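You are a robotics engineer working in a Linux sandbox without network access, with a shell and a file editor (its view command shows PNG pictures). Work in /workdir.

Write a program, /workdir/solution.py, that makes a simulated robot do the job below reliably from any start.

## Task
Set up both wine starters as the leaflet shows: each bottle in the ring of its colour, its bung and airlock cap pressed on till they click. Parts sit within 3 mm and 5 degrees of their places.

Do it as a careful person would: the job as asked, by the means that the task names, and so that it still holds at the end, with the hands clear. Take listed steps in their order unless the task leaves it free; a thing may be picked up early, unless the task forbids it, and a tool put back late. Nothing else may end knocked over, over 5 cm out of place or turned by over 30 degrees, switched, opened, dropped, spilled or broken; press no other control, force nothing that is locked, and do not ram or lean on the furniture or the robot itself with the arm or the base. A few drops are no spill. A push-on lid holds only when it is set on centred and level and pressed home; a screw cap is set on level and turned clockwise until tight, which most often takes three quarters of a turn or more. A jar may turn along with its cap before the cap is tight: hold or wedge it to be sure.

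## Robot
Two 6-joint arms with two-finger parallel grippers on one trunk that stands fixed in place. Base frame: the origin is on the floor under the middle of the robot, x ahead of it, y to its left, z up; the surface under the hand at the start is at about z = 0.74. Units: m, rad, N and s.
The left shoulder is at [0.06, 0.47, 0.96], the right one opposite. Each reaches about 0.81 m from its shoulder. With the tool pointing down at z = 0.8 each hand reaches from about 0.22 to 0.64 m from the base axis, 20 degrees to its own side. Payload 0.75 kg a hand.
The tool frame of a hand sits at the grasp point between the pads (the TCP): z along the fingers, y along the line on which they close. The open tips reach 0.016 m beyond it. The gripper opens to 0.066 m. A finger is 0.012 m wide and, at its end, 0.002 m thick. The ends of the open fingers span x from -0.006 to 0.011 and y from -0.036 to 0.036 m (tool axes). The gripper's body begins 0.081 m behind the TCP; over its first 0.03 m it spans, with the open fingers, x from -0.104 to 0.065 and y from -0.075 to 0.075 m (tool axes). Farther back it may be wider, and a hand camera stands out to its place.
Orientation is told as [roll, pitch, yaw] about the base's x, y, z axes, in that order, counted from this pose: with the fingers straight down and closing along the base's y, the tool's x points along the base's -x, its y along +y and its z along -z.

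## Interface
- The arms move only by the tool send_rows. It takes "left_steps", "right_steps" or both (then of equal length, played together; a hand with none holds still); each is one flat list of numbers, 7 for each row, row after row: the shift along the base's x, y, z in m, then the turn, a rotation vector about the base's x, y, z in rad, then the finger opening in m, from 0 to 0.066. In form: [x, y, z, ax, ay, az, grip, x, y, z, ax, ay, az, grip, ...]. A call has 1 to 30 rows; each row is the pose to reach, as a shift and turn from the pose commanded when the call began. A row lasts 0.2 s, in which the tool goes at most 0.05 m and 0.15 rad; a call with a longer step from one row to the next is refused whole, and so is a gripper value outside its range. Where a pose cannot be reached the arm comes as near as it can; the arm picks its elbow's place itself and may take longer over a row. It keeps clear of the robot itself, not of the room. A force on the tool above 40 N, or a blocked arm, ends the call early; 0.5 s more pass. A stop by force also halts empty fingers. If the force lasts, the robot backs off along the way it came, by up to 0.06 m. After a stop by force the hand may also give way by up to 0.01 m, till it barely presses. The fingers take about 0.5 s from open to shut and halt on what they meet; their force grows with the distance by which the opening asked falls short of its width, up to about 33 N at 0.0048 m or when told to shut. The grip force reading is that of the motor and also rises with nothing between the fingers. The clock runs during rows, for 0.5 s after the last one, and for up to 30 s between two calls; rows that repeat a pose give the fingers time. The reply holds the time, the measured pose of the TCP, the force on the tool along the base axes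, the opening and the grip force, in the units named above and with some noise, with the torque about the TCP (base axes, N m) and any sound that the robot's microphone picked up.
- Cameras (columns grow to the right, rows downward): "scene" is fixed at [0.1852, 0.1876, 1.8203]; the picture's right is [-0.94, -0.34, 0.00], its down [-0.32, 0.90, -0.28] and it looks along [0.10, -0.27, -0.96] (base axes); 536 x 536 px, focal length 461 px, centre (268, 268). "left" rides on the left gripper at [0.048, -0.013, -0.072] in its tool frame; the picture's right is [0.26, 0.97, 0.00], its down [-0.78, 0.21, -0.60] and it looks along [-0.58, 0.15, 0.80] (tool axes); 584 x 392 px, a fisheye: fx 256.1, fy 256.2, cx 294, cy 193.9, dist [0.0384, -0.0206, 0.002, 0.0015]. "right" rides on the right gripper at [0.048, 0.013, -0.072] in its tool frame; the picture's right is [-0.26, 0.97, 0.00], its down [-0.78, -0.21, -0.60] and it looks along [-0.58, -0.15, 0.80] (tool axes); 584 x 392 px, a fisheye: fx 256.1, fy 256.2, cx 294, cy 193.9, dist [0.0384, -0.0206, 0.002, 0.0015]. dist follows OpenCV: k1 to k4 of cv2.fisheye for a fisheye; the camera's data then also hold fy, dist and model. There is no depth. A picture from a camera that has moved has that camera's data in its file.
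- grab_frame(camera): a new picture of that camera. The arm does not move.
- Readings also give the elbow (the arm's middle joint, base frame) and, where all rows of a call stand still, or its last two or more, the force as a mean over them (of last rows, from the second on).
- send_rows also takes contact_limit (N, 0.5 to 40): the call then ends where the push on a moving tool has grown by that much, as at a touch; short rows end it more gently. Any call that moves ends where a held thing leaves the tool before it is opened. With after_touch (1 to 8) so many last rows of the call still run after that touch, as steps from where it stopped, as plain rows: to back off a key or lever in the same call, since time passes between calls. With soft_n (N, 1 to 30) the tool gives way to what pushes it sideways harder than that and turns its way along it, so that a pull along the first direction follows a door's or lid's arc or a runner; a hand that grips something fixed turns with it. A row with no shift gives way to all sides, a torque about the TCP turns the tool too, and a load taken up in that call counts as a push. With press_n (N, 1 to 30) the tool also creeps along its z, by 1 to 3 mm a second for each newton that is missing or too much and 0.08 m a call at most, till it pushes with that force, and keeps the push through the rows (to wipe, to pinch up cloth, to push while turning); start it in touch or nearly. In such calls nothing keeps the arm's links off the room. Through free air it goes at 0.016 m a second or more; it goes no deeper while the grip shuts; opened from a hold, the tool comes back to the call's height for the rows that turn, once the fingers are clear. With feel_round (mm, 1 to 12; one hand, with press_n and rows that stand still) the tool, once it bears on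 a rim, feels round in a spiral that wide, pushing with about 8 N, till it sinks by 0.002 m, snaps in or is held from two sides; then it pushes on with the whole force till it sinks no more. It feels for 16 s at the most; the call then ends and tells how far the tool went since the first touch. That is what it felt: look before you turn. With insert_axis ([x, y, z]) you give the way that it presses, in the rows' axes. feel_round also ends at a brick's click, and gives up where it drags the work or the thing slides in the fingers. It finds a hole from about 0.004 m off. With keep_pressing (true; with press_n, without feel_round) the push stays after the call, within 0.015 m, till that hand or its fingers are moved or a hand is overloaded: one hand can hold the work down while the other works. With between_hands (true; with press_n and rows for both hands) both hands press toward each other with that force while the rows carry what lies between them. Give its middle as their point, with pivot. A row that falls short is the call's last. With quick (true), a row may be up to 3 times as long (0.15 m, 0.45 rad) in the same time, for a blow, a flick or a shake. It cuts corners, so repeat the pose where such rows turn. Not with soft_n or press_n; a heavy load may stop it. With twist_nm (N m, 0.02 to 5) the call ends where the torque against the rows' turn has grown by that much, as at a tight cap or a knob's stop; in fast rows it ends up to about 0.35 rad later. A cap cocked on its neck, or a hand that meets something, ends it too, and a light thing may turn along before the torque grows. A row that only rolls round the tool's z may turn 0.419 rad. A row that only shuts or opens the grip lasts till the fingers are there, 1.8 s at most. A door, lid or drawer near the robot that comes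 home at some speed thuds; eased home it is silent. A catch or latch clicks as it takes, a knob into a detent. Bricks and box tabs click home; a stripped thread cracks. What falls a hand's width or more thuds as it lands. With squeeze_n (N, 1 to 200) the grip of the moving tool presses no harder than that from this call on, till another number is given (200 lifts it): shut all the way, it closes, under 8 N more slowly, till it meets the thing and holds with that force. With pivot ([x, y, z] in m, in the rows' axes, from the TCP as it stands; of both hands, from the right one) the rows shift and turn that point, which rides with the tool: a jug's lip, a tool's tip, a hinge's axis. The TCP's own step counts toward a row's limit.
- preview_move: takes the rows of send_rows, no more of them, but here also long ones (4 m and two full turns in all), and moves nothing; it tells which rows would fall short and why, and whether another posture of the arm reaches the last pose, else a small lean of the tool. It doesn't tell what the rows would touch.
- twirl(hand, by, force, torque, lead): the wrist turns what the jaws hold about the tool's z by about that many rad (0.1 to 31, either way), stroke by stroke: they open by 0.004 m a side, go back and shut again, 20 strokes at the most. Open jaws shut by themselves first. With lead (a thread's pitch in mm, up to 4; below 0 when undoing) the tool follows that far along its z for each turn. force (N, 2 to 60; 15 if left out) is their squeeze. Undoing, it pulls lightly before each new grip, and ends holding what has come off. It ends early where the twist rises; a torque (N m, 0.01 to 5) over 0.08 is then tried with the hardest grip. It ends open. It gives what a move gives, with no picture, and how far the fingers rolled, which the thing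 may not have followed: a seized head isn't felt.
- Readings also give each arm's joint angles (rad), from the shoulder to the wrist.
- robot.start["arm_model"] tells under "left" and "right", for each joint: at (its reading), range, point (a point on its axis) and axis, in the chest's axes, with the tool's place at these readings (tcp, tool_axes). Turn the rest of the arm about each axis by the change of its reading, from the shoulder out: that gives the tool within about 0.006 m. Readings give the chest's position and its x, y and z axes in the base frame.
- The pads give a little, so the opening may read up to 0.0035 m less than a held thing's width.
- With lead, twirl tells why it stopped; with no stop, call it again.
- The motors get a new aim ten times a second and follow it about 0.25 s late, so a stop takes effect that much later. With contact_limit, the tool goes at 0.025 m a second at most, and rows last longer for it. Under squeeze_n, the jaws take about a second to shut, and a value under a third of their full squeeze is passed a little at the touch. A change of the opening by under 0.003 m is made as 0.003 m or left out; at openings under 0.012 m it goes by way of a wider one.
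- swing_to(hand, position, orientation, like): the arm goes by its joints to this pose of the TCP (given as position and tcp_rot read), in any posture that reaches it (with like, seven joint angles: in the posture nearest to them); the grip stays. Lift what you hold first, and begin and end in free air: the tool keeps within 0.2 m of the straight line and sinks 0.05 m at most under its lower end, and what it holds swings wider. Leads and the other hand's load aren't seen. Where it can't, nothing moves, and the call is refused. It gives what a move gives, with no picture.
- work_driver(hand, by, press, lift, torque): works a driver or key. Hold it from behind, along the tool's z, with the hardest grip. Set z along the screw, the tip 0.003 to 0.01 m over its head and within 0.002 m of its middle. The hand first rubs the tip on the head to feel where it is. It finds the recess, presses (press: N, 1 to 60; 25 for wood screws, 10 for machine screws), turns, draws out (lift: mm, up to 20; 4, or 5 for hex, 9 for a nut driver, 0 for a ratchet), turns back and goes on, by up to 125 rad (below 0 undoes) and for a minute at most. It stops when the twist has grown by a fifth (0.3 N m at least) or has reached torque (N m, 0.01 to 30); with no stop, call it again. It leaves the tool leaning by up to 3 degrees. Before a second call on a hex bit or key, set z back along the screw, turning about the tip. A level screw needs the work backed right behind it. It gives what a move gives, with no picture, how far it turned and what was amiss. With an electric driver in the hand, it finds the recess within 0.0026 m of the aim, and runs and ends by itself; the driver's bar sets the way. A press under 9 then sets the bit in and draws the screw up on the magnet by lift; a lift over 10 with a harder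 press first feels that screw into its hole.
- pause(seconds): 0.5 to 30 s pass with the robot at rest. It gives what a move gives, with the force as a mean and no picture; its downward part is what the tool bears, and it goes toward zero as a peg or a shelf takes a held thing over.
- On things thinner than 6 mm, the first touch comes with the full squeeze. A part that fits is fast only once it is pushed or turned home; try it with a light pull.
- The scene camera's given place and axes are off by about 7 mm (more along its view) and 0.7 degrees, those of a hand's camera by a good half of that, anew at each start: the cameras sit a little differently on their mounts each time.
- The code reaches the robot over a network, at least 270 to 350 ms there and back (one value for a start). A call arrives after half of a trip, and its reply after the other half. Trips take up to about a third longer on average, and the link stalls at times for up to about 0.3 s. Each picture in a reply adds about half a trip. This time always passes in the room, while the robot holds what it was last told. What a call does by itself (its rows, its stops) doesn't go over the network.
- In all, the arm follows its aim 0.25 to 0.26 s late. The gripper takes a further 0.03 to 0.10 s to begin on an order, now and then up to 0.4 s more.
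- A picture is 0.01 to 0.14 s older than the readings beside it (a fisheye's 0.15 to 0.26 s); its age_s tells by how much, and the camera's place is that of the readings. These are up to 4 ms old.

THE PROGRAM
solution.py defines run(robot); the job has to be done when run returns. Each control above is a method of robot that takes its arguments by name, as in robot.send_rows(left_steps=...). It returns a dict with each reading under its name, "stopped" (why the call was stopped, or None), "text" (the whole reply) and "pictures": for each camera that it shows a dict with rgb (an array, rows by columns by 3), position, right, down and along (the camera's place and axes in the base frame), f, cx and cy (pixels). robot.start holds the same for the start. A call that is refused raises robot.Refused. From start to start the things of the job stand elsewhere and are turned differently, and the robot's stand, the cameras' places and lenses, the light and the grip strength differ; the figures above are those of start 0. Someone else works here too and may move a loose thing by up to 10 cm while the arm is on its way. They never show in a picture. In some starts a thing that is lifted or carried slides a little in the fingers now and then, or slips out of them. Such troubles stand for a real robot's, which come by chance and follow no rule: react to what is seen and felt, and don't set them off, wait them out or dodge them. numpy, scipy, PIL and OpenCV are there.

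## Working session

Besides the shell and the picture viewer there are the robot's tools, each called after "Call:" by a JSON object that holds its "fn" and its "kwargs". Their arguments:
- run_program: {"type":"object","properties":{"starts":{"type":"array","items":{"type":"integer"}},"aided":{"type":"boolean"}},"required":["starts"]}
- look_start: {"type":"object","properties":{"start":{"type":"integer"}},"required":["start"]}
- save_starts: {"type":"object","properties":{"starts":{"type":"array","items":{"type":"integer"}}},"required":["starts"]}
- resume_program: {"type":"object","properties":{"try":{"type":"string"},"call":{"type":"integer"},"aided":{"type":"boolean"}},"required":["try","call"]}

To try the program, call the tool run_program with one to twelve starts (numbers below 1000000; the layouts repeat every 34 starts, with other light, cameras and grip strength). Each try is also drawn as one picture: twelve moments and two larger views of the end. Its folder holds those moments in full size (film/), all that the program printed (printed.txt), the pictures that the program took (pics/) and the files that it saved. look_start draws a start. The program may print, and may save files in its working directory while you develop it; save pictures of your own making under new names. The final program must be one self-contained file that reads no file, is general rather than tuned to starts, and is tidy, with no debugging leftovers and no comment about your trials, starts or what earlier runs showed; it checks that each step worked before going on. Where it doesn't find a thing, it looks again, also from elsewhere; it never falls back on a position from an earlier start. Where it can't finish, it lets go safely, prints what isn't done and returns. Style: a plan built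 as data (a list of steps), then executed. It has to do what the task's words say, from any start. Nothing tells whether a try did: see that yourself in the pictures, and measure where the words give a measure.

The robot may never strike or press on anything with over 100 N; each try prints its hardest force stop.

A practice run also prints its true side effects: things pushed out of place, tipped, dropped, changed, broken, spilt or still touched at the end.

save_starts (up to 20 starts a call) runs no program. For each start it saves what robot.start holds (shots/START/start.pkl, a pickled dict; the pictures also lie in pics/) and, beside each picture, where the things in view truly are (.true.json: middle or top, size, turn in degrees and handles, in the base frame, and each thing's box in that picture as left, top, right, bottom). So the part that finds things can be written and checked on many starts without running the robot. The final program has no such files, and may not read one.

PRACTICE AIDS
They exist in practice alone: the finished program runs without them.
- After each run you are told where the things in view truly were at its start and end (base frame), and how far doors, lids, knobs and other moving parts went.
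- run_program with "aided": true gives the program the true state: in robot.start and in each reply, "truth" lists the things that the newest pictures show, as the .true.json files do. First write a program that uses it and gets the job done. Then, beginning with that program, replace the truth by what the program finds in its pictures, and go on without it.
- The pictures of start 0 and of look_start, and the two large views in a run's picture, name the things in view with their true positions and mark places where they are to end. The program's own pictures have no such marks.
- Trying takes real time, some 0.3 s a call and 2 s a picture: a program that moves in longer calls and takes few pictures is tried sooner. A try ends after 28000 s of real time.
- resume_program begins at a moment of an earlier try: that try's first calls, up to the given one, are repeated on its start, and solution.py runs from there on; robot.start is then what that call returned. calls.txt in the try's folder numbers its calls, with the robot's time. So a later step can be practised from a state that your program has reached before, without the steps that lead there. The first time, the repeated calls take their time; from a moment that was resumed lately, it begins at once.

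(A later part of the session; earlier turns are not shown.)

```bash
cd /workdir && cat src/40_survey.py src/45_world.py
```

```text
# ---------------------------------------------------------------- calibration

def balance_colours(arm, views):
    """Set the camera's gains so that the table has its usual colour."""
    spots = grid(np.arange(0.24, 0.62, 0.01), np.arange(-0.45, 0.45, 0.01), [TABLE])
    colours = np.vstack([sample(view.rgb, view.project(spots)[None])[0][view.sees(spots)] for view in views])
    tint = colours[:, 2] / (colours[:, 0] + 0.01)
    arm.balance = TABLE_COLOUR / np.median(colours[tint > np.median(tint)], axis=0)


def calibrate_mount(arm, views):
    """Find how the camera sits on the hand from where it sees the fingers."""
    fingers = Fingers(Pose(np.zeros(3)))
    for view in views:
        view.pose, view.fingers = arm.mount, []
    motions = freedom([4 * MM, 4 * MM, 5.5 * MM], [0.3 * DEG] * 3, arm.mount.p, arm.mount.R)
    move([fingers], search([fingers], motions[:, :3], views))
    fit([([fingers], motions)], views)
    share = support(fingers, views)
    arm.mount = fingers.pose.inverse() @ arm.mount
    for view in views:
        view.place()
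    if share < 0.6:
        raise Trouble(f"the {arm.side} camera does not show its fingers")


def calibrate_arms(arms, views, sightings):
    """Fit the arms' errors and the things' places on the table to sightings, which are triples
    of a view, a thing and the direction to its middle in the camera's axes."""
    things = list(dict.fromkeys(thing for _, thing, _ in sightings))
    view_of, thing_of = np.array([(views.index(view), things.index(thing)) for view, thing, _ in sightings]).T
    directions = np.array([sighting[2] for sighting in sightings])
    middles = np.array([thing.middle for thing in things])

    def unpack(values):
        errors = ERRORS_USUAL + ERRORS_SPREAD * values[:18].reshape(2, 9)
        return dict(zip(arms, errors)), np.pad(values[18:].reshape(-1, 2), [(0, 0), (0, 1)]) * 0.03

    def misses(values, outlier):
        errors, shifts = unpack(values)
        cameras = [view.arm.pose(view.q, errors[view.arm]) @ view.arm.mount for view in views]
        places, axes = np.array([c.p for c in cameras])[view_of], np.array([c.R for c in cameras])[view_of]
        miss = unit((middles + shifts)[thing_of] - places) - np.einsum("nij,nj->ni", axes, directions)
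        miss /= (1 + (norm(miss)[:, None] / outlier) ** 2) ** 0.4
        return np.r_[miss.ravel() / (0.25 * DEG), values]

    values = np.r_[np.ravel([(arm.errors - ERRORS_USUAL) / ERRORS_SPREAD for arm in arms]), np.zeros(2 * len(things))]
    for outlier in (3 * DEG, 0.6 * DEG):
        values = least_squares(misses, values, args=(outlier,), ftol=1e-4).x
    errors, shifts = unpack(values)
    for arm in arms:
        arm.errors = errors[arm]
    for thing, shift in zip(things, shifts):
        thing.pose = thing.pose.shifted(shift)
    for view in views:
        view.place()
    return things


def sighting(view, thing, middle):
    return view, thing, unit(view.pose.inverse() @ middle)


# ---------------------------------------------------------------- finding things

CELL = 3 * MM
MAP_X, MAP_Y = np.arange(0.14, 0.9, CELL), np.arange(-0.62, 0.66, CELL)
# Red less green and green less blue, as shares of the brightness, and the brightness; their spreads.
# The brightness of pale parts is counted against their surroundings, so that shade does not hide them.
LOOKS = {
    "table": ((-0.16, -0.16, 0.36), (0.08, 0.08, 0.17)),
    "purple": ((0.28, -0.42, 0.3), (0.15, 0.22, 0.3)),
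    "yellow": ((0.24, 0.75, 0.47), (0.15, 0.25, 0.35)),
    "plum bottle": ((0.15, -0.06, 0.3), (0.11, 0.12, 0.25)),
    "apple bottle": ((0.23, 0.44, 0.45), (0.12, 0.17, 0.3)),
    "bung": ((0.73, 0.18, 0.35), (0.2, 0.12, 0.3)),
    "cap": ((1.17, 0.06, 0.3), (0.28, 0.14, 0.3)),
    "airlock": ((-0.13, -0.07, 1.8), (0.09, 0.09, 0.5)),
    "bell": ((-0.03, -0.02, 1.8), (0.09, 0.1, 0.5)),
    "paper": ((0, 0.01, 0.78), (0.08, 0.1, 0.35)),
    "block": ((0.16, 0.2, 0.5), (0.07, 0.08, 0.2)),
}
BANDS = {"plum bottle": "purple", "apple bottle": "yellow"}
SHOWS_AT = {"bung": [0.02], "cap": [0.009], "bell": [0.016], "airlock": [0.05, 0.018]}  # heights over the table
LEAST_SUPPORT = {"plum bottle": 0.27, "apple bottle": 0.33, "airlock": 0.42, "bell": 0.56}
LEAFLET_WIDTH, LEAFLET_DEPTH, LEAFLET_HEIGHT = 0.42, 0.193, 0.265


def likeness(rgb, look):
    """How much colours resemble a look, from 0 to 1."""
    red, green, blue = np.moveaxis(rgb, -1, 0)
    light = (red + green + blue) / 3
    features = [(red - green) / (light + 0.04), (green - blue) / (light + 0.04), light]
    if look in ("airlock", "bell"):
        around = cv2.medianBlur(np.uint8(light.clip(0.1, 1) * 255), 35) / 255
        features[2] = np.minimum(light / around, LOOKS[look][0][2])
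    distance = sum(((value - usual) / spread) ** 2 for value, usual, spread in zip(features, *LOOKS[look]))
    return 1 / (1 + distance ** 3)


class TableMap:
    """Level layers above the table that tell in what share of the views a place has some look."""

    def __init__(self, views):
        self.views, self.layers = views, {}
        pixels = grid(np.arange(0, 392, 4), np.arange(0, 584, 4))[:, ::-1]
        self.clear = [view.sees(view.pose.p + 0.3 * view.rays(pixels)).reshape(98, 146).astype(np.float32)
                      for view in views]

    def singly(self, look, height):
        """For each view, the layer's likeness to a look, and where the view shows the layer."""
        if height not in self.layers:
            spots = grid(MAP_X, MAP_Y, [TABLE + height]).reshape(len(MAP_X), len(MAP_Y), 3).astype(np.float32)
            pixels = [view.project(spots) for view in self.views]
            self.layers = {height: [(view.colours(at), (sample(clear, at / 4) > 0.9) & view.covers(at))
                                    for view, clear, at in zip(self.views, self.clear, pixels)]}
        return [(likeness(colours, look) * shown, shown) for colours, shown in self.layers[height]]

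    def layer(self, look, height):
        total, count = np.sum(self.singly(look, height), axis=0)
        return total / (count + 0.7)


def averaged(layer, inside, reach):
    """The mean of a layer over a region round each place; inside tells which offsets it holds."""
    offsets = np.arange(-round(reach / CELL), round(reach / CELL) + 1) * CELL
    kernel = inside(*np.meshgrid(offsets, offsets, indexing="ij")).astype(np.float32)
    return cv2.filter2D(layer, -1, kernel / kernel.sum(), borderType=cv2.BORDER_CONSTANT)


def over_disc(layer, outer, inner=0.0):
    return averaged(layer, lambda x, y: (np.hypot(x, y) <= outer) & (np.hypot(x, y) >= inner), outer)


def over_strip(layer, heading, ahead, aside):
    """The mean over offsets that lie in one range ahead and in another to either side."""
    def inside(x, y):
        forward, across = x * np.cos(heading) + y * np.sin(heading), np.abs(y * np.cos(heading) - x * np.sin(heading))
        return (forward >= ahead[0]) & (forward <= ahead[1]) & (across >= aside[0]) & (across <= aside[1])
    return averaged(layer, inside, np.hypot(np.abs(ahead).max(), aside[1]))


def summits(score, least, count=1):
    """The best places of a map, on the table."""
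    rows, columns = np.nonzero((score == ndimage.maximum_filter(score, 9)) & (score > least))
    order = np.argsort(-score[rows, columns])[:count]
    return [np.array([MAP_X[row], MAP_Y[column], TABLE]) for row, column in zip(rows[order], columns[order])]


def ring_score(layer):
    return over_disc(layer, 0.044, 0.036) - over_disc(layer, 0.027) - over_disc(layer, 0.062, 0.053)


def best_turned(score, headings, least):
    """The pose on the table where a score, which is a map for each heading, is highest."""
    heading = max(headings, key=lambda heading: score(heading).max())
    return [Pose(place, about_z(heading)) for place in summits(score(heading), least)]


def find_furniture(table):
    """The leaflet, by the foot of its face, and the drilled block."""
    bare, paper, wood = table.layer("table", 0), table.layer("paper", 0), table.layer("block", 0.026)
    half, slope = LEAFLET_WIDTH / 2, unit([LEAFLET_HEIGHT, 0, LEAFLET_DEPTH / 2])
    tent = np.array([[-slope[0], 0, slope[2], 0], [*slope, LEAFLET_DEPTH * slope[0]],
                     [0, 1, 0, half], [0, -1, 0, half], [0, 0, 1, LEAFLET_HEIGHT]])

    def leaflet_score(heading):
        face = over_strip(paper, heading, (0.003, 0.02), (0, half))
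        before = over_strip(bare, heading, (-0.02, -0.003), (0, half))
        beside = over_strip(paper, heading, (0, 0.02), (half + 0.005, half + 0.04))
        return face * before * (1 - beside) ** 2

    def block_score(heading):
        return over_strip(wood, heading, (-0.028, 0.028), (0, 0.06))

    leaflets = best_turned(leaflet_score, np.arange(-76, 77, 2) * DEG, 0.2)
    blocks = best_turned(block_score, np.arange(0, 180, 6) * DEG, 0.3)
    return [Block(pose, tent) for pose in leaflets] + [Block(pose, box_faces(0.056, 0.12, 0.028)) for pose in blocks]


def candidates(name, table):
    """Places where a thing of that name may stand, the likeliest first."""
    if name.endswith("ring"):
        places = summits(ring_score(table.layer(name.split()[0], 0.027)), 0.15, 2)
        return [place + (BOARD_TOP - TABLE) * UP for place in places]
    if name in BANDS:
        score = over_disc(table.layer(name, 0.06), 0.024) * over_disc(table.layer(BANDS[name], 0.138), 0.02)
        return summits(score, 0.02, 3)
    radius = Thing(name, None).radius
    layers = [table.layer(name, height) for height in SHOWS_AT[name]]
    score = np.max([over_disc(layer, 0.8 * radius) - over_disc(layer, 2.2 * radius, 1.6 * radius)
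                    for layer in layers], axis=0)
    return summits(score * (0.3 + over_disc(table.layer("table", 0), 0.04, 0.025)), 0.12, 7)


def resting_poses(name, place, step=30 * DEG):
    """The ways in which a part may rest with its middle over a place, the usual one first."""
    part = Thing(name, Pose(place))
    yield part.pose
    if name in SHOWS_AT:
        yield Pose(place + part.height * UP, about_y(np.pi))
        for heading in np.arange(0, 2 * np.pi, step):
            axes = about_z(heading) @ about_y(np.pi / 2)
            yield Pose(place + part.radius * UP - part.height / 2 * axes[:, 2], axes)


def on_table(thing, spread):
    """The freedom of a thing that rests on the table."""
    if abs(thing.pose.axis[2]) > 0.7:
        return freedom([spread, spread, 1 * MM], [0.7 * DEG, 0.7 * DEG, 0], thing.pose.p)
    return freedom([spread, spread, 1 * MM], [0, 6 * DEG, 12 * DEG], thing.middle, about_z(bearing(thing.pose.axis)))


def nearest_views(place, views, hiding=(), count=5):
    views = [view for view in views if view.sees(place[None] + 0.02 * UP, hiding)[0]]
    return sorted(views, key=lambda view: norm(view.pose.p - place))[:count]


def showing(thing, views, others):
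    """How well a thing shows where it is taken to be; from 1 on it counts as seen."""
    return support(thing, views, others) / LEAST_SUPPORT.get(thing.name, 0.5)


def locate(thing, motions, views, others):
    """Fit a thing to the views and tell how well it shows in them."""
    move([thing], search([thing], motions, views, others))
    fit([([thing], motions)], views, others)
    return showing(thing, views, others)


def identify(name, place, views, others):
    """How well a thing of that name shows near a place, and the thing, resting as fits best."""
    best = 0, None
    for pose in resting_poses(name, place):
        thing = Thing(name, pose)
        shown = locate(thing, on_table(thing, 5 * MM), views, others)
        if shown > best[0] + 0.1:
            best = shown, thing
        if shown > 1.4:
            break
    return best


def calibrate(arms, views):
    """Calibrate both arms and cameras: roughly by the rings, then by the red parts as well."""
    for arm in arms:
        own = [view for view in views if view.arm is arm]
        balance_colours(arm, own)
        calibrate_mount(arm, own)
    table, sightings = TableMap(views), []
    for colour in BANDS.values():
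        found = [(view, place) for view, (layer, _) in zip(views, table.singly(colour, 0.027))
                 for place in summits(ring_score(layer), 0.42)]
        if len(found) < 3:
            raise Trouble(f"the {colour} ring is not to be seen")
        middle = np.median([place for _, place in found], axis=0)
        ring = Thing(colour + " ring", Pose(middle + (BOARD_TOP - TABLE) * UP))
        sightings += [sighting(view, ring, place + 0.025 * UP) for view, place in found]
    marks = calibrate_arms(arms, views, sightings)
    table, sightings = TableMap(views), []
    marks += [Thing(name, Pose(place)) for name in ("bung", "cap") for place in candidates(name, table)[:2]]
    for view, mark in itertools.product(views, marks):
        copy = replace(mark)
        if view.sees(mark.middle[None])[0] and locate(copy, freedom([4 * MM, 4 * MM, 0]), [view], ()) > 1.4:
            sightings.append(sighting(view, mark, copy.middle))
    if len(sightings) < 16:
        raise Trouble("too little is to be seen to calibrate the arms")
    calibrate_arms(arms, views, sightings)


# ---------------------------------------------------------------- what stands where

@dataclass(frozen=True)
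class Fitting:
    """How a part is held and seated. Heights are of its foot over the foot of the thing below."""
    count: int
    grip: float  # the height on the part at which the pads take it
    width: float  # its width there
    rim: float  # where it meets the rim of its seat
    home: float  # where it ends
    play: float  # how near to the middle it is brought before it is put in
    force: float  # the hardest push that it gets
    squeeze: float = 8  # the grip in which it is carried
    pitch: float = 35  # the best angle between the fingers and its axis, in degrees
    clicks: bool = False
    drop: float = 0.0  # how far above home it is let go
    weight: float = 0.0


BOTTLE = Fitting(1, 138 * MM, 39 * MM, 18 * MM, 0.0, 1.0 * MM, 6, squeeze=200, pitch=18, weight=4.8)
FITTINGS = {
    "plum bottle": BOTTLE,
    "apple bottle": BOTTLE,
    "bung": Fitting(2, 26 * MM, 36 * MM, 158 * MM, 142 * MM, 0.8 * MM, 34, clicks=True),
    "airlock": Fitting(2, 56 * MM, 34 * MM, 29 * MM, 5 * MM, 0.7 * MM, 6, pitch=30),
    "bell": Fitting(2, 27 * MM, 22 * MM, 78 * MM, 31 * MM, 0.7 * MM, 3, drop=30 * MM),
    "cap": Fitting(2, 9 * MM, 43 * MM, 78 * MM, 68 * MM, 0.6 * MM, 34, clicks=True),
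}
PLATFORM = Block(Pose(np.array([-0.13, 0, 0])), box_faces(0.6, 1.3, 0.85))


def home_pose(name, seat):
    return seat.pose @ Pose(FITTINGS[name].home * UP)


def top_of(stack):
    """The thing in a stack that takes the next part."""
    return next(thing for thing in reversed(stack) if thing.name != "bell")


def on_seat(thing, spread, tilt):
    """The freedom of a thing in a ring or on another part."""
    return freedom([spread] * 3, [tilt, tilt, 0], thing.middle)


class World:
    """The loose parts, the obstacles, and each ring with the parts that are seated on it."""

    def __init__(self):
        self.stacks = {colour: [] for colour in BANDS.values()}
        self.loose, self.blocks, self.bare = [], [PLATFORM], None

    @property
    def things(self):
        return [thing for stack in self.stacks.values() for thing in stack] + self.loose

    def take_stock(self, views):
        """Find everything anew. What was seated stays so if it is still seen in its place."""
        table, before = TableMap(views), self.stacks
        self.stacks, self.loose, self.blocks = {}, [], [PLATFORM]
        rings = [ring for colour in before for ring in self.find(colour + " ring", 1, table, views)]
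        if len(rings) < 2 or abs(norm(rings[0].pose.p - rings[1].pose.p) - 0.14) > 0.012:
            self.stacks = before
            raise Trouble("the board is not to be seen")
        first, second = (ring.pose.p for ring in rings)
        board = Pose(np.r_[(first + second)[:2] / 2, TABLE], about_z(bearing(second - first)))
        self.blocks += [Block(board, box_faces(0.27, 0.12, BOARD_TOP - TABLE)), *find_furniture(table)]
        self.bare = over_disc(table.layer("table", 0), 0.04)
        for ring, (colour, stack) in zip(rings, before.items()):
            self.stacks[colour] = [ring]
            self.restack(self.stacks[colour], [part.name for part in stack[1:]], views)
        for name, fitting in FITTINGS.items():
            missing = fitting.count - sum(thing.name == name for thing in self.things)
            self.loose += self.find(name, missing, table, views)

    def find(self, name, count, table, views):
        """Up to so many things of a name, those that show best."""
        found, furniture = [], self.blocks[2:]
        for place in candidates(name, table):
            taken = self.things + [thing for _, thing in found] + furniture
            near = nearest_views(place, views, furniture)
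            wanted = sum(shown > 1.4 for shown, _ in found) < count
            if wanted and len(near) > 1 and all(other.distance(place + 0.03 * UP) > 0.004 for other in taken):
                shown, thing = identify(name, place, near, self.things)
                if shown > 1:
                    found.append((shown, thing))
        return [thing for _, thing in sorted(found, key=lambda pair: -pair[0])[:count]]

    def restack(self, stack, names, views):
        for name in names:
            stack.append(Thing(name, home_pose(name, top_of(stack))))
        for level_, part in enumerate(stack[1:], 1):
            if part.name != "bell":
                near = nearest_views(part.pose.p, views, count=7)
                if locate(part, on_seat(part, 3 * MM, 1 * DEG), near, self.things) < 0.6:
                    del stack[level_:]
                    break
```

```bash
cd /workdir && cat src/50_space.py src/60_skills.py src/70_plan.py
```

```text
# ---------------------------------------------------------------- keeping clear

# The hand's body and camera as spheres (x, y, z, radius) in the tool frame, in millimetres.
HAND_BODY = np.array([(x, y, -96, 18) for x in (-20, 20) for y in (-60, -36, -12, 12, 36, 60)]
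                     + [(x, y, -96, 18) for x in (-45, -67, -88) for y in (-7, 7)]
                     + [(50, y, -88, 21) for y in (-12, 12)] + [(0, 0, z, 46) for z in (-135, -168, -200)]) * MM
FINGER = np.array([(x, y, 16 - back, 0.5 + back / 25) for back in (0, 7, 15, 25, 37, 51, 67, 83)
                   for x in (7.3 + 0.25 * back, 3 - 0.05 * back, -1.3 - 0.36 * back)
                   for y in (0.5 + back / 25, 2 + 0.4 * back)]) * MM
ROOM = 25 * MM  # the clearance kept on the way


def spheres(arm, q, gap, held=None):
    """Centres and radii that cover the fingers, the hand, the arm and a held part."""
    tool, _, (shoulder, _, elbow, wrist, _, _) = arm.chain(q + arm.deviation(q))
    local = [(FINGER + [0, gap / 2, 0, 0]) * [1, side, 1, 1] for side in (-1, 1)] + [HAND_BODY]
    if held:
        local.append(np.pad(held.pose @ held.surface, [(0, 0), (0, 1)]))
    local = np.vstack(local)
    links = np.vstack([np.linspace(wrist, elbow, 7), np.linspace(elbow, shoulder, 6)[1:3]])
    return np.vstack([tool @ local[:, :3], links]), np.r_[local[:, 3], np.full(len(links), 0.048)]


def clearances(arm, path, gap, obstacles, held=None):
    """The least distance to the table and to obstacles at each of some joint positions."""
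    centres, radii = map(np.array, zip(*(spheres(arm, q, gap, held) for q in path)))
    least = centres[..., 2] - TABLE - radii
    least[:, :2 * len(FINGER)] += 12 * MM  # fingertips may come close to the table
    for obstacle in obstacles:
        least = np.minimum(least, obstacle.distance(centres) - radii)
    return least.min(1)


class Limb:
    """An arm, at one or more joint positions, as an obstacle for the other."""

    def __init__(self, arm, *path):
        self.centres, self.radii = map(np.concatenate, zip(*(spheres(arm, q, OPEN, arm.held) for q in path or [arm.q])))

    def distance(self, points):
        gaps = cdist(points.reshape(-1, 3), self.centres) - self.radii
        return gaps.min(1).reshape(points.shape[:-1]) - 10 * MM


def raised(arm, q, height):
    """A straight way up to a height, drawn toward the shoulder or away from it as reach demands."""
    start = arm.pose(q)
    if start.p[2] > height - 0.01:
        return []
    inward = unit(level(arm.shoulder - start.p))
    paths = [arm.line(start, start.shifted((height - start.p[2]) * UP + pull * inward))
             for pull in (0, 0.03, -0.03, 0.06, -0.06, 0.1, 0.15)]
    return min(filter(None, paths), key=lambda path: max(strain(path[-1]), strain(q) + 0.3), default=None)


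def sweeps(arm, start, goal):
    """Ways between two joint positions: round the shoulder with the tool steady, then by the joints."""
    count = int(np.abs(goal - start).max() / 0.035) + 3
    ends = [arm.pose(q) for q in (start, goal)]
    turns = [arm.heading(pose.p) for pose in ends]
    first, last = (pose.turned(about_z(-angle), arm.shoulder) for pose, angle in zip(ends, turns))
    spin = bearing(last.R[:, 1]) - bearing(first.R[:, 1])
    spin = (spin + np.pi) % (2 * np.pi) - np.pi
    lean = rotvec(about_z(-spin) @ last.R @ first.R.T)
    path = [arm.solve(Pose(first.p + share * (last.p - first.p), about_z(share * spin) @ turn(share * lean) @ first.R)
                      .turned(about_z(turns[0] + share * (turns[1] - turns[0])), arm.shoulder))
            for share in np.linspace(0, 1, count)]
    if all(q is not None for q in path) and np.abs(np.diff(path, axis=0)).max() < 0.35:
        yield path[1:]
    yield list(np.linspace(start, goal, count)[1:])


def route(arm, goal, obstacles):
    """The lowest way to joint positions that keeps clear, as legs: up, across and down."""
    best, best_lack = None, np.inf
    for height in np.r_[0, np.arange(0.84, 1.25, 0.04)]:
        up, down = raised(arm, arm.q, height), raised(arm, goal, height)
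        if up is None or down is None or (height and not up and not down):
            continue
        for across in sweeps(arm, [arm.q, *up][-1], [goal, *down][-1]):
            legs = [leg for leg in (up, across, [goal, *down][-2::-1] if down else []) if len(leg)]
            path = [arm.q, *itertools.chain(*legs)]
            poses = [arm.pose(q) for q in path]
            if arm.held and arm.held.name in BANDS and min((pose @ arm.held.pose).axis[2] for pose in poses) < 0.97:
                continue
            clear = clearances(arm, path, arm.gap, obstacles, arm.held)
            gone = np.r_[0, np.cumsum(norm(np.diff([pose.p for pose in poses], axis=0)))]
            wanted = np.minimum(ROOM, np.minimum(clear[0] + 0.1 * gone, clear[-1] + 0.1 * (gone[-1] - gone)))
            lack = (wanted - clear).max()
            if lack < 2 * MM:
                return legs
            if lack < best_lack and np.all(clear > np.minimum(wanted - 4 * MM, 10 * MM)):
                best, best_lack = legs, lack
    if best is None:
        raise Trouble(f"there is no free way for the {arm.side} arm")
    return best


# ---------------------------------------------------------------- choosing holds and outlooks

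BACK_OFF, LIFT = 75 * MM, 45 * MM
# Angles between the fingers and a part's axis, in degrees; beyond 65 a part cannot be seated.
PITCHES = (35, 44, 27, 18, 55, 8, 65, -5, -25, -40, -55, 90, 115, 130, 145, -90, -115, -130, -145)


@dataclass
class Hold:
    cost: float
    arm: Arm
    tool: Pose


def backed(tool, way=BACK_OFF):
    return tool @ Pose(-way * UP)


def opening_for(name):
    return min(FITTINGS[name].width + 22 * MM, OPEN)


def strain(q):
    """A cost for joint positions that are near their ends, stretch the elbow or twist the wrist."""
    margin = np.minimum(q - JOINTS_LOW, JOINTS_HIGH - q)
    return 16 * np.sum(np.maximum([0.25, 0.25, 0.5, 0.25, 0.25, 0.25] - margin, 0) ** 2) + 0.15 * abs(q[3]) + 0.1 * abs(q[5])


def grasp_for(name, pitch):
    """The pose of the tool in the frame of a part that it holds with its fingers at a pitch."""
    axes = tool_axes(0, pitch * DEG)
    return Pose(FITTINGS[name].grip * UP - axes @ PAD, axes)


def best_hold(arm, name, pose, grasp, obstacles, random, margin=0.06):
    """The best way round its axis for an arm to have a part at a pose in a grasp, or None."""
    if norm(pose.p - arm.shoulder) > 0.86:
        return None
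    options = []
    for spin in np.arange(0, 360, 10) * DEG:
        tool = pose @ Pose(np.zeros(3), about_z(spin)) @ grasp
        if tool.R[2, 2] < -0.35 and abs(tool.R[2, 1]) < 0.25:
            ends = (tool, tool.shifted(LIFT * UP), backed(tool), backed(tool, BACK_OFF / 2))
            path = list(itertools.takewhile(lambda q: q is not None, (arm.solve(end, margin) for end in ends)))
            if len(path) == len(ends):
                options.append((max(map(strain, path)) + 4 * abs(tool.R[2, 1]) + random(), tool, path))
    best = None
    for cost, tool, path in sorted(options, key=lambda option: option[0]):
        if best and cost > best.cost:
            break
        clear = clearances(arm, path, opening_for(name), obstacles).min()
        cost += 5 * max(1 - clear / ROOM, 0) ** 2
        if clear > 5 * MM and (not best or cost < best.cost):
            best = Hold(cost, arm, tool)
    return best


def best_move(arms, part, target, obstacles, seated, random):
    """The cheapest pair of holds that takes a part to a target pose in one grip, or None."""
    best, least = None, np.inf
    costs = sorted((min(abs(pitch - FITTINGS[part.name].pitch) / 22, 3), pitch) for pitch in PITCHES)
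    for (cost, pitch), arm in itertools.product(costs, arms):
        if cost < least - 0.7 and not (seated and abs(pitch) > 65):
            grasp = grasp_for(part.name, pitch)
            pick = best_hold(arm, part.name, part.pose, grasp, obstacles[0], random)
            place = pick and best_hold(arm, part.name, target, grasp, obstacles[1], random)
            if place and cost + pick.cost + place.cost < least:
                best, least = (pick, place), cost + pick.cost + place.cost
    return best and Move(least, part, target, *best)


@dataclass
class Move:
    cost: float
    part: Thing
    target: Pose
    pick: Hold
    place: Hold


def outlook(arm, point, across, obstacles, hiding):
    """Joint positions from which an arm's camera sees a point, at an angle to a direction, or None."""
    options = []
    for azimuth, rise, distance, (aside, tip) in itertools.product(
            np.arange(0, 360, 15) * DEG, (24, 36, 50), (0.16, 0.21, 0.27, 0.35), ((0, 16), (-25, 12), (25, 12))):
        sight = about_z(azimuth) @ about_y(rise * DEG)[:, 0]
        crossing = abs(np.cross(unit(level(sight)), across)[2])
        if crossing > 0.55 and sight @ level(point - arm.shoulder) > -0.1:
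            cost = 3 * (1 - crossing) + 8 * distance + rise / 40 + abs(aside) / 60
            options.append((cost, point - distance * sight, tool_axes(azimuth + aside * DEG, (90 - rise - tip) * DEG)))
    best, least = None, np.inf
    for cost, eye, axes in sorted(options, key=lambda option: option[0]):
        q = arm.solve(Pose(eye - axes @ arm.mount.p, axes)) if cost < least else None
        if q is not None and cost + strain(q) < least:
            seen = not any(other.pierced(point + [[0, 0, 0.012], [0, 0, -0.012]], eye).any() for other in hiding)
            if seen and clearances(arm, [q], OPEN, obstacles)[0] > ROOM:
                best, least = q, cost + strain(q)
    return best


# ---------------------------------------------------------------- seating a part

def in_hand(tool):
    """The freedom of a part between the pads: it may slide along them and swing about the grip."""
    return freedom([2.5 * MM, 0.7 * MM, 2.5 * MM], [1 * DEG, 4 * DEG, 1 * DEG], tool @ PAD, tool.R)


def carrying(arm, planned, target):
    """The pose near a planned one in which the tool has its part at a target."""
    part = planned @ arm.held.pose
    return Pose(target.p, turn_onto(part.axis, target.axis) @ part.R) @ arm.held.pose.inverse()


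class Seating:
    """One hand puts its part on a seat while the other hand's camera watches from the side."""

    def __init__(self, hold, stack, others):
        self.arm, self.planned, self.seat, self.others = hold.arm, hold.tool, top_of(stack), others
        self.column = stack[1:] or stack[:1]  # the things that stand as one under the part
        self.robot, self.name = self.arm.robot, self.arm.held.name
        self.fitting = FITTINGS[self.name]
        self.offset = Pose(np.zeros(3))  # what the watching camera's reckoned pose is off by

    @property
    def foot(self):
        return self.arm.held.pose.p

    def position(self):
        """Where the part's foot is in the frame of the seat."""
        return self.seat.pose.inverse() @ (self.arm.pose() @ self.foot)

    def goal(self, height):
        return carrying(self.arm, self.planned, self.seat.pose @ Pose(height * UP))

    def measure(self, spread):
        """Fit the part, the column and the watching camera to a picture from each hand."""
        views = own, side = self.robot.look(self.arm, self.robot.other(self.arm))
        tool, seat, reckoned, shifts = self.arm.pose(), self.seat, side.pose, freedom([spread] * 3)
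        side.pose = reckoned @ self.offset
        part = Thing(self.name, tool @ self.arm.held.pose)
        others = [*self.others, part]
        move([part], search([part], in_hand(tool), [own]))
        anchors = [part]
        if sum(map(len, outlines(self.column, [own], others))) > 60:
            move(self.column, search(self.column, shifts, [own], others))
            anchors += self.column
        move([side], -search(anchors, shifts, [side], others))
        move(self.column, search(self.column, shifts, views, others))
        fit([([part], in_hand(tool)), (self.column, on_seat(seat, spread, 0.4 * DEG)),
             ([side], freedom([spread] * 3, [0.3 * DEG] * 3, part.middle))], views, others)
        if min(showing(thing, views, others) for thing in (part, seat)) < 0.6:
            raise Trouble(f"the {self.name} and the {seat.name} do not show as they should")
        self.offset, self.arm.held.pose = reckoned.inverse() @ side.pose, tool.inverse() @ part.pose

    def approach(self):
        self.measure(5 * MM)
        self.arm.glide(self.goal(self.fitting.rim + 13 * MM), 0.25)
        self.measure(2 * MM)

    def enter(self):
        """Bring the foot past the rim; where it lands on the rim, lift it and aim again."""
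        arm, rim, play = self.arm, self.fitting.rim, self.fitting.play
        for _ in range(8):
            arm.settle(self.goal(rim + 4 * MM), self.foot, 1.5 * play)
            self.measure(1.5 * MM)
            arm.settle(self.goal(rim + 3 * MM), self.foot, play)
            bias = arm.bias
            if self.sink():
                return
            arm.bias = bias
            arm.glide(self.goal(rim + 7 * MM), 0.2)
        raise Trouble(f"the {self.name} does not go into the {self.seat.name}")

    def sink(self):
        """Go down in small steps and tell whether the foot got past the rim without stalling on it."""
        rim, stalls = self.fitting.rim, 0
        for _ in range(8):
            height = self.position()[2]
            if height < rim - 3 * MM or stalls == 3:
                break
            self.arm.step(self.goal(min(height, rim + 3 * MM) - 3.5 * MM), self.foot)
            stalls += height - 0.8 * MM < self.position()[2] < rim + 1.5 * MM
        return self.position()[2] < rim - 3 * MM

    def press(self, clicks):
        """Follow the seat's axis down, pushing harder each time the part stalls."""
        arm, fitting = self.arm, self.fitting
        end, force, height = fitting.home + fitting.drop, 0, self.position()[2]
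        if fitting.force > fitting.squeeze:
            arm.grip(0)
        while force <= fitting.force and self.robot.clicks == clicks:
            arm.payload = fitting.weight - force
            arm.step(self.goal(max(height - 4 * MM, end)), self.foot)
            force += 3 * (self.position()[2] > height - 1 * MM)
            height = min(height, self.position()[2])
            if fitting.drop and height < end + 1.5 * MM:
                break

    def run(self):
        self.approach()
        clicks = self.robot.clicks
        self.enter()
        bias = self.arm.bias
        self.press(clicks)
        self.arm.bias = bias
        self.arm.bear(0)


# ---------------------------------------------------------------- skills

# Stations of the left hand as x, y, z, twist and pitch; those of the right hand are mirrored.
PARK = (0.26, 0.47, 1.1, 0, 0)
TOUR = ((0.22, 0.31, 1.06, 1.0, -0.12), (0.20, -0.05, 1.06, 0.95, 0.22), (0.37, 0.24, 1.06, 0.6, 0.08),
        (0.45, 0.20, 1.06, 1.05, -0.28), (0.48, 0.19, 1.06, -0.26, 0.02), (0.41, 0.28, 1.06, -0.8, -0.38),
        (0.49, 0.40, 1.06, -1.2, -0.37))


def station(arm, x, y, z, twist, pitch):
    side = np.sign(arm.shoulder[1])
    place = np.array([x, side * y, z])
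    return arm.solve(Pose(place, tool_axes(arm.heading(place) + side * twist, pitch)))


class Worker:
    """The robot's skills. Each checks its outcome and raises Trouble if that is amiss."""

    def __init__(self, controls):
        self.robot, self.world = Robot(controls), World()
        self.arms, self.calibrated = self.robot.arms, False
        self.random = np.random.default_rng(0)

    def obstacles(self, *excepted):
        return [thing for thing in self.world.things if thing not in excepted] + self.world.blocks

    def travel(self, arm, goal):
        if goal is None:
            raise Trouble(f"the {arm.side} arm does not reach")
        if np.abs(goal - arm.q).max() > 0.03:
            for leg in route(arm, goal, [*self.obstacles(), Limb(self.robot.other(arm))]):
                arm.follow(leg, 0.6 if arm.held else 1.0)

    def park(self, arm):
        self.travel(arm, station(arm, *PARK))

    def rise(self):
        """Lift both hands from any posture by the shoulder, then swing them aside."""
        for arm in self.arms:
            path = [arm.q]
            while arm.pose(path[-1]).p[2] < 1.06 and len(path) < 90:
                path.append(path[-1] + [0, -0.02, 0, 0, 0.02 * (path[-1][4] < 2), 0])
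            arm.follow(path)
        for arm in sorted(self.arms, key=lambda arm: norm(arm.pose().p - arm.pose(station(arm, *PARK)).p)):
            arm.swing(station(arm, *PARK))

    def survey(self, variety):
        """Look over the table with both hands, from stations that vary by so much, and take stock."""
        views = []
        for arm in self.arms:
            arm.grip(OPEN)
            for values in (*TOUR, PARK):
                change = variety * self.random.uniform(-1, 1, 5) * [0.03, 0.04, 0, 0.3, 0.1] * (values != PARK)
                q = station(arm, *(values + change))
                if q is not None:
                    arm.follow(np.linspace(arm.q, q, 20)[1:])
                    views += self.robot.look(arm)
        if not self.calibrated:
            calibrate(self.arms, views)
        self.world.take_stock(views)
        self.calibrated = True

    def find_again(self, arm, part, spread):
        motions = np.hstack([on_table(part, spread), freedom([0, 0, spread / 2])])
        if locate(part, motions, self.robot.look(arm), self.world.things) < 1:
            raise Trouble(f"the {part.name} is not where it was")

    def check_hold(self, arm):
        """See that the part is in the hand, and how it sits there."""
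        name, views = arm.held.name, self.robot.look(arm)
        tool = arm.pose()
        part = Thing(name, tool @ arm.held.pose)
        if abs(arm.gap - FITTINGS[name].width) > 6 * MM or locate(part, in_hand(tool), views, ()) < 0.8:
            raise Trouble(f"the {name} is not in the hand as it should be")
        arm.held.pose = tool.inverse() @ part.pose

    def pick(self, hold, part):
        arm, fitting = hold.arm, FITTINGS[part.name]
        grasp = part.pose.inverse() @ hold.tool
        self.park(self.robot.other(arm))
        self.travel(arm, arm.solve(backed(hold.tool)))
        arm.grip(opening_for(part.name))
        for spread, way in ((6 * MM, BACK_OFF / 2), (3 * MM, 4 * MM)):
            self.find_again(arm, part, spread)
            arm.glide(backed(part.pose @ grasp, way), 0.3)
        self.find_again(arm, part, 2 * MM)
        arm.settle(part.pose @ grasp, PAD, fitting.play)
        arm.grip(0, fitting.squeeze)
        held = arm.pose().inverse() @ part.pose
        arm.held = Thing(part.name, held.shifted([0, -(held @ (fitting.grip * UP))[1], 0]))
        self.world.loose.remove(part)
        self.check_hold(arm)
        arm.payload = fitting.weight
        arm.glide(arm.pose().shifted(LIFT * UP), 0.25)
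        self.check_hold(arm)

    def let_go(self, arm):
        """Open the hand and draw it back; returns the part where it was left."""
        part = Thing(arm.held.name, arm.pose() @ arm.held.pose)
        arm.bear(0)
        arm.grip(opening_for(part.name))
        arm.held = None
        arm.glide(backed(arm.pose()), 0.3)
        return part

    def watch(self, hold, seat):
        """Bring the free hand to where it sees the top of a seat across the other hand's view."""
        arm, helper = hold.arm, self.robot.other(hold.arm)
        point = seat.pose @ ((seat.height + (30 if arm.held.name in BANDS else 5) * MM) * UP)
        busy = Limb(arm, arm.q, *(arm.solve(tool) for tool in (hold.tool, hold.tool.shifted(LIFT * UP), backed(hold.tool))))
        hiding = [thing for thing in self.world.things if norm(level(thing.pose.p - point)) > 0.02]
        self.travel(helper, outlook(helper, point, unit(level(point - (hold.tool @ arm.mount).p)),
                                    [*self.obstacles(), busy], hiding + self.world.blocks[2:]))

    def seat(self, arm, stack):
        """Put the held part on top of a stack, let go and see that it sits there."""
        name, seat = arm.held.name, top_of(stack)
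        target = home_pose(name, seat).shifted(FITTINGS[name].drop * UP)
        hold = best_hold(arm, name, target, arm.held.pose.inverse(), self.obstacles(*stack[-2:]), lambda: 0, 0.03)
        if hold is None:
            raise Trouble(f"the {name} cannot be seated as it is held")
        self.travel(arm, arm.solve(hold.tool.shifted(LIFT * UP)))
        self.watch(hold, seat)
        seating = Seating(hold, stack, self.world.things)
        seating.run()
        part = self.let_go(arm)
        views = self.robot.look(arm, self.robot.other(arm))
        views[1].pose = views[1].pose @ seating.offset
        part.pose = home_pose(name, seat)
        stack.append(part)
        fit([([part], on_seat(part, 1.5 * MM, 2 * DEG)), (seating.column, on_seat(seat, 1.5 * MM, 0.4 * DEG)),
             (views[:1], freedom([2 * MM] * 3, [0.3 * DEG] * 3, part.middle))], views, self.world.things)
        part.pose = home_pose(name, seat)
        self.park(self.robot.other(arm))

    def choose(self, name, colour):
        """The move that takes a loose part of that name to the stack in a ring."""
        stack = self.world.stacks[colour]
        target = home_pose(name, top_of(stack)).shifted(FITTINGS[name].drop * UP)
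        side = np.sign(2 * stack[0].pose.p[1] - sum(each[0].pose.p[1] for each in self.world.stacks.values()))
        for part in sorted((part for part in self.world.loose if part.name == name), key=lambda part: -side * part.pose.p[1]):
            choice = best_move(self.arms, part, target, (self.obstacles(part), self.obstacles(part, *stack[-2:])), True, lambda: 0)
            if choice:
                return choice
        raise Trouble(f"no {name} is in reach")


# ---------------------------------------------------------------- the plan

@dataclass(frozen=True)
class Step:
    part: str
    ring: str


def run(controls):
    worker = Worker(controls)
    worker.rise()
    worker.survey(0)
    rings = sorted(worker.world.stacks, key=lambda colour: -worker.world.stacks[colour][0].pose.p[0])
    bottles = {colour: name for name, colour in BANDS.items()}
    plan = [Step(bottles[ring], ring) for ring in rings]
    plan += [Step(part, ring) for part in ("bung", "airlock", "bell", "cap") for ring in rings]
    for step in plan:
        choice = worker.choose(step.part, step.ring)
        worker.pick(choice.pick, choice.part)
        worker.seat(choice.pick.arm, worker.world.stacks[step.ring])
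    for arm in worker.arms:
        worker.park(arm)
```

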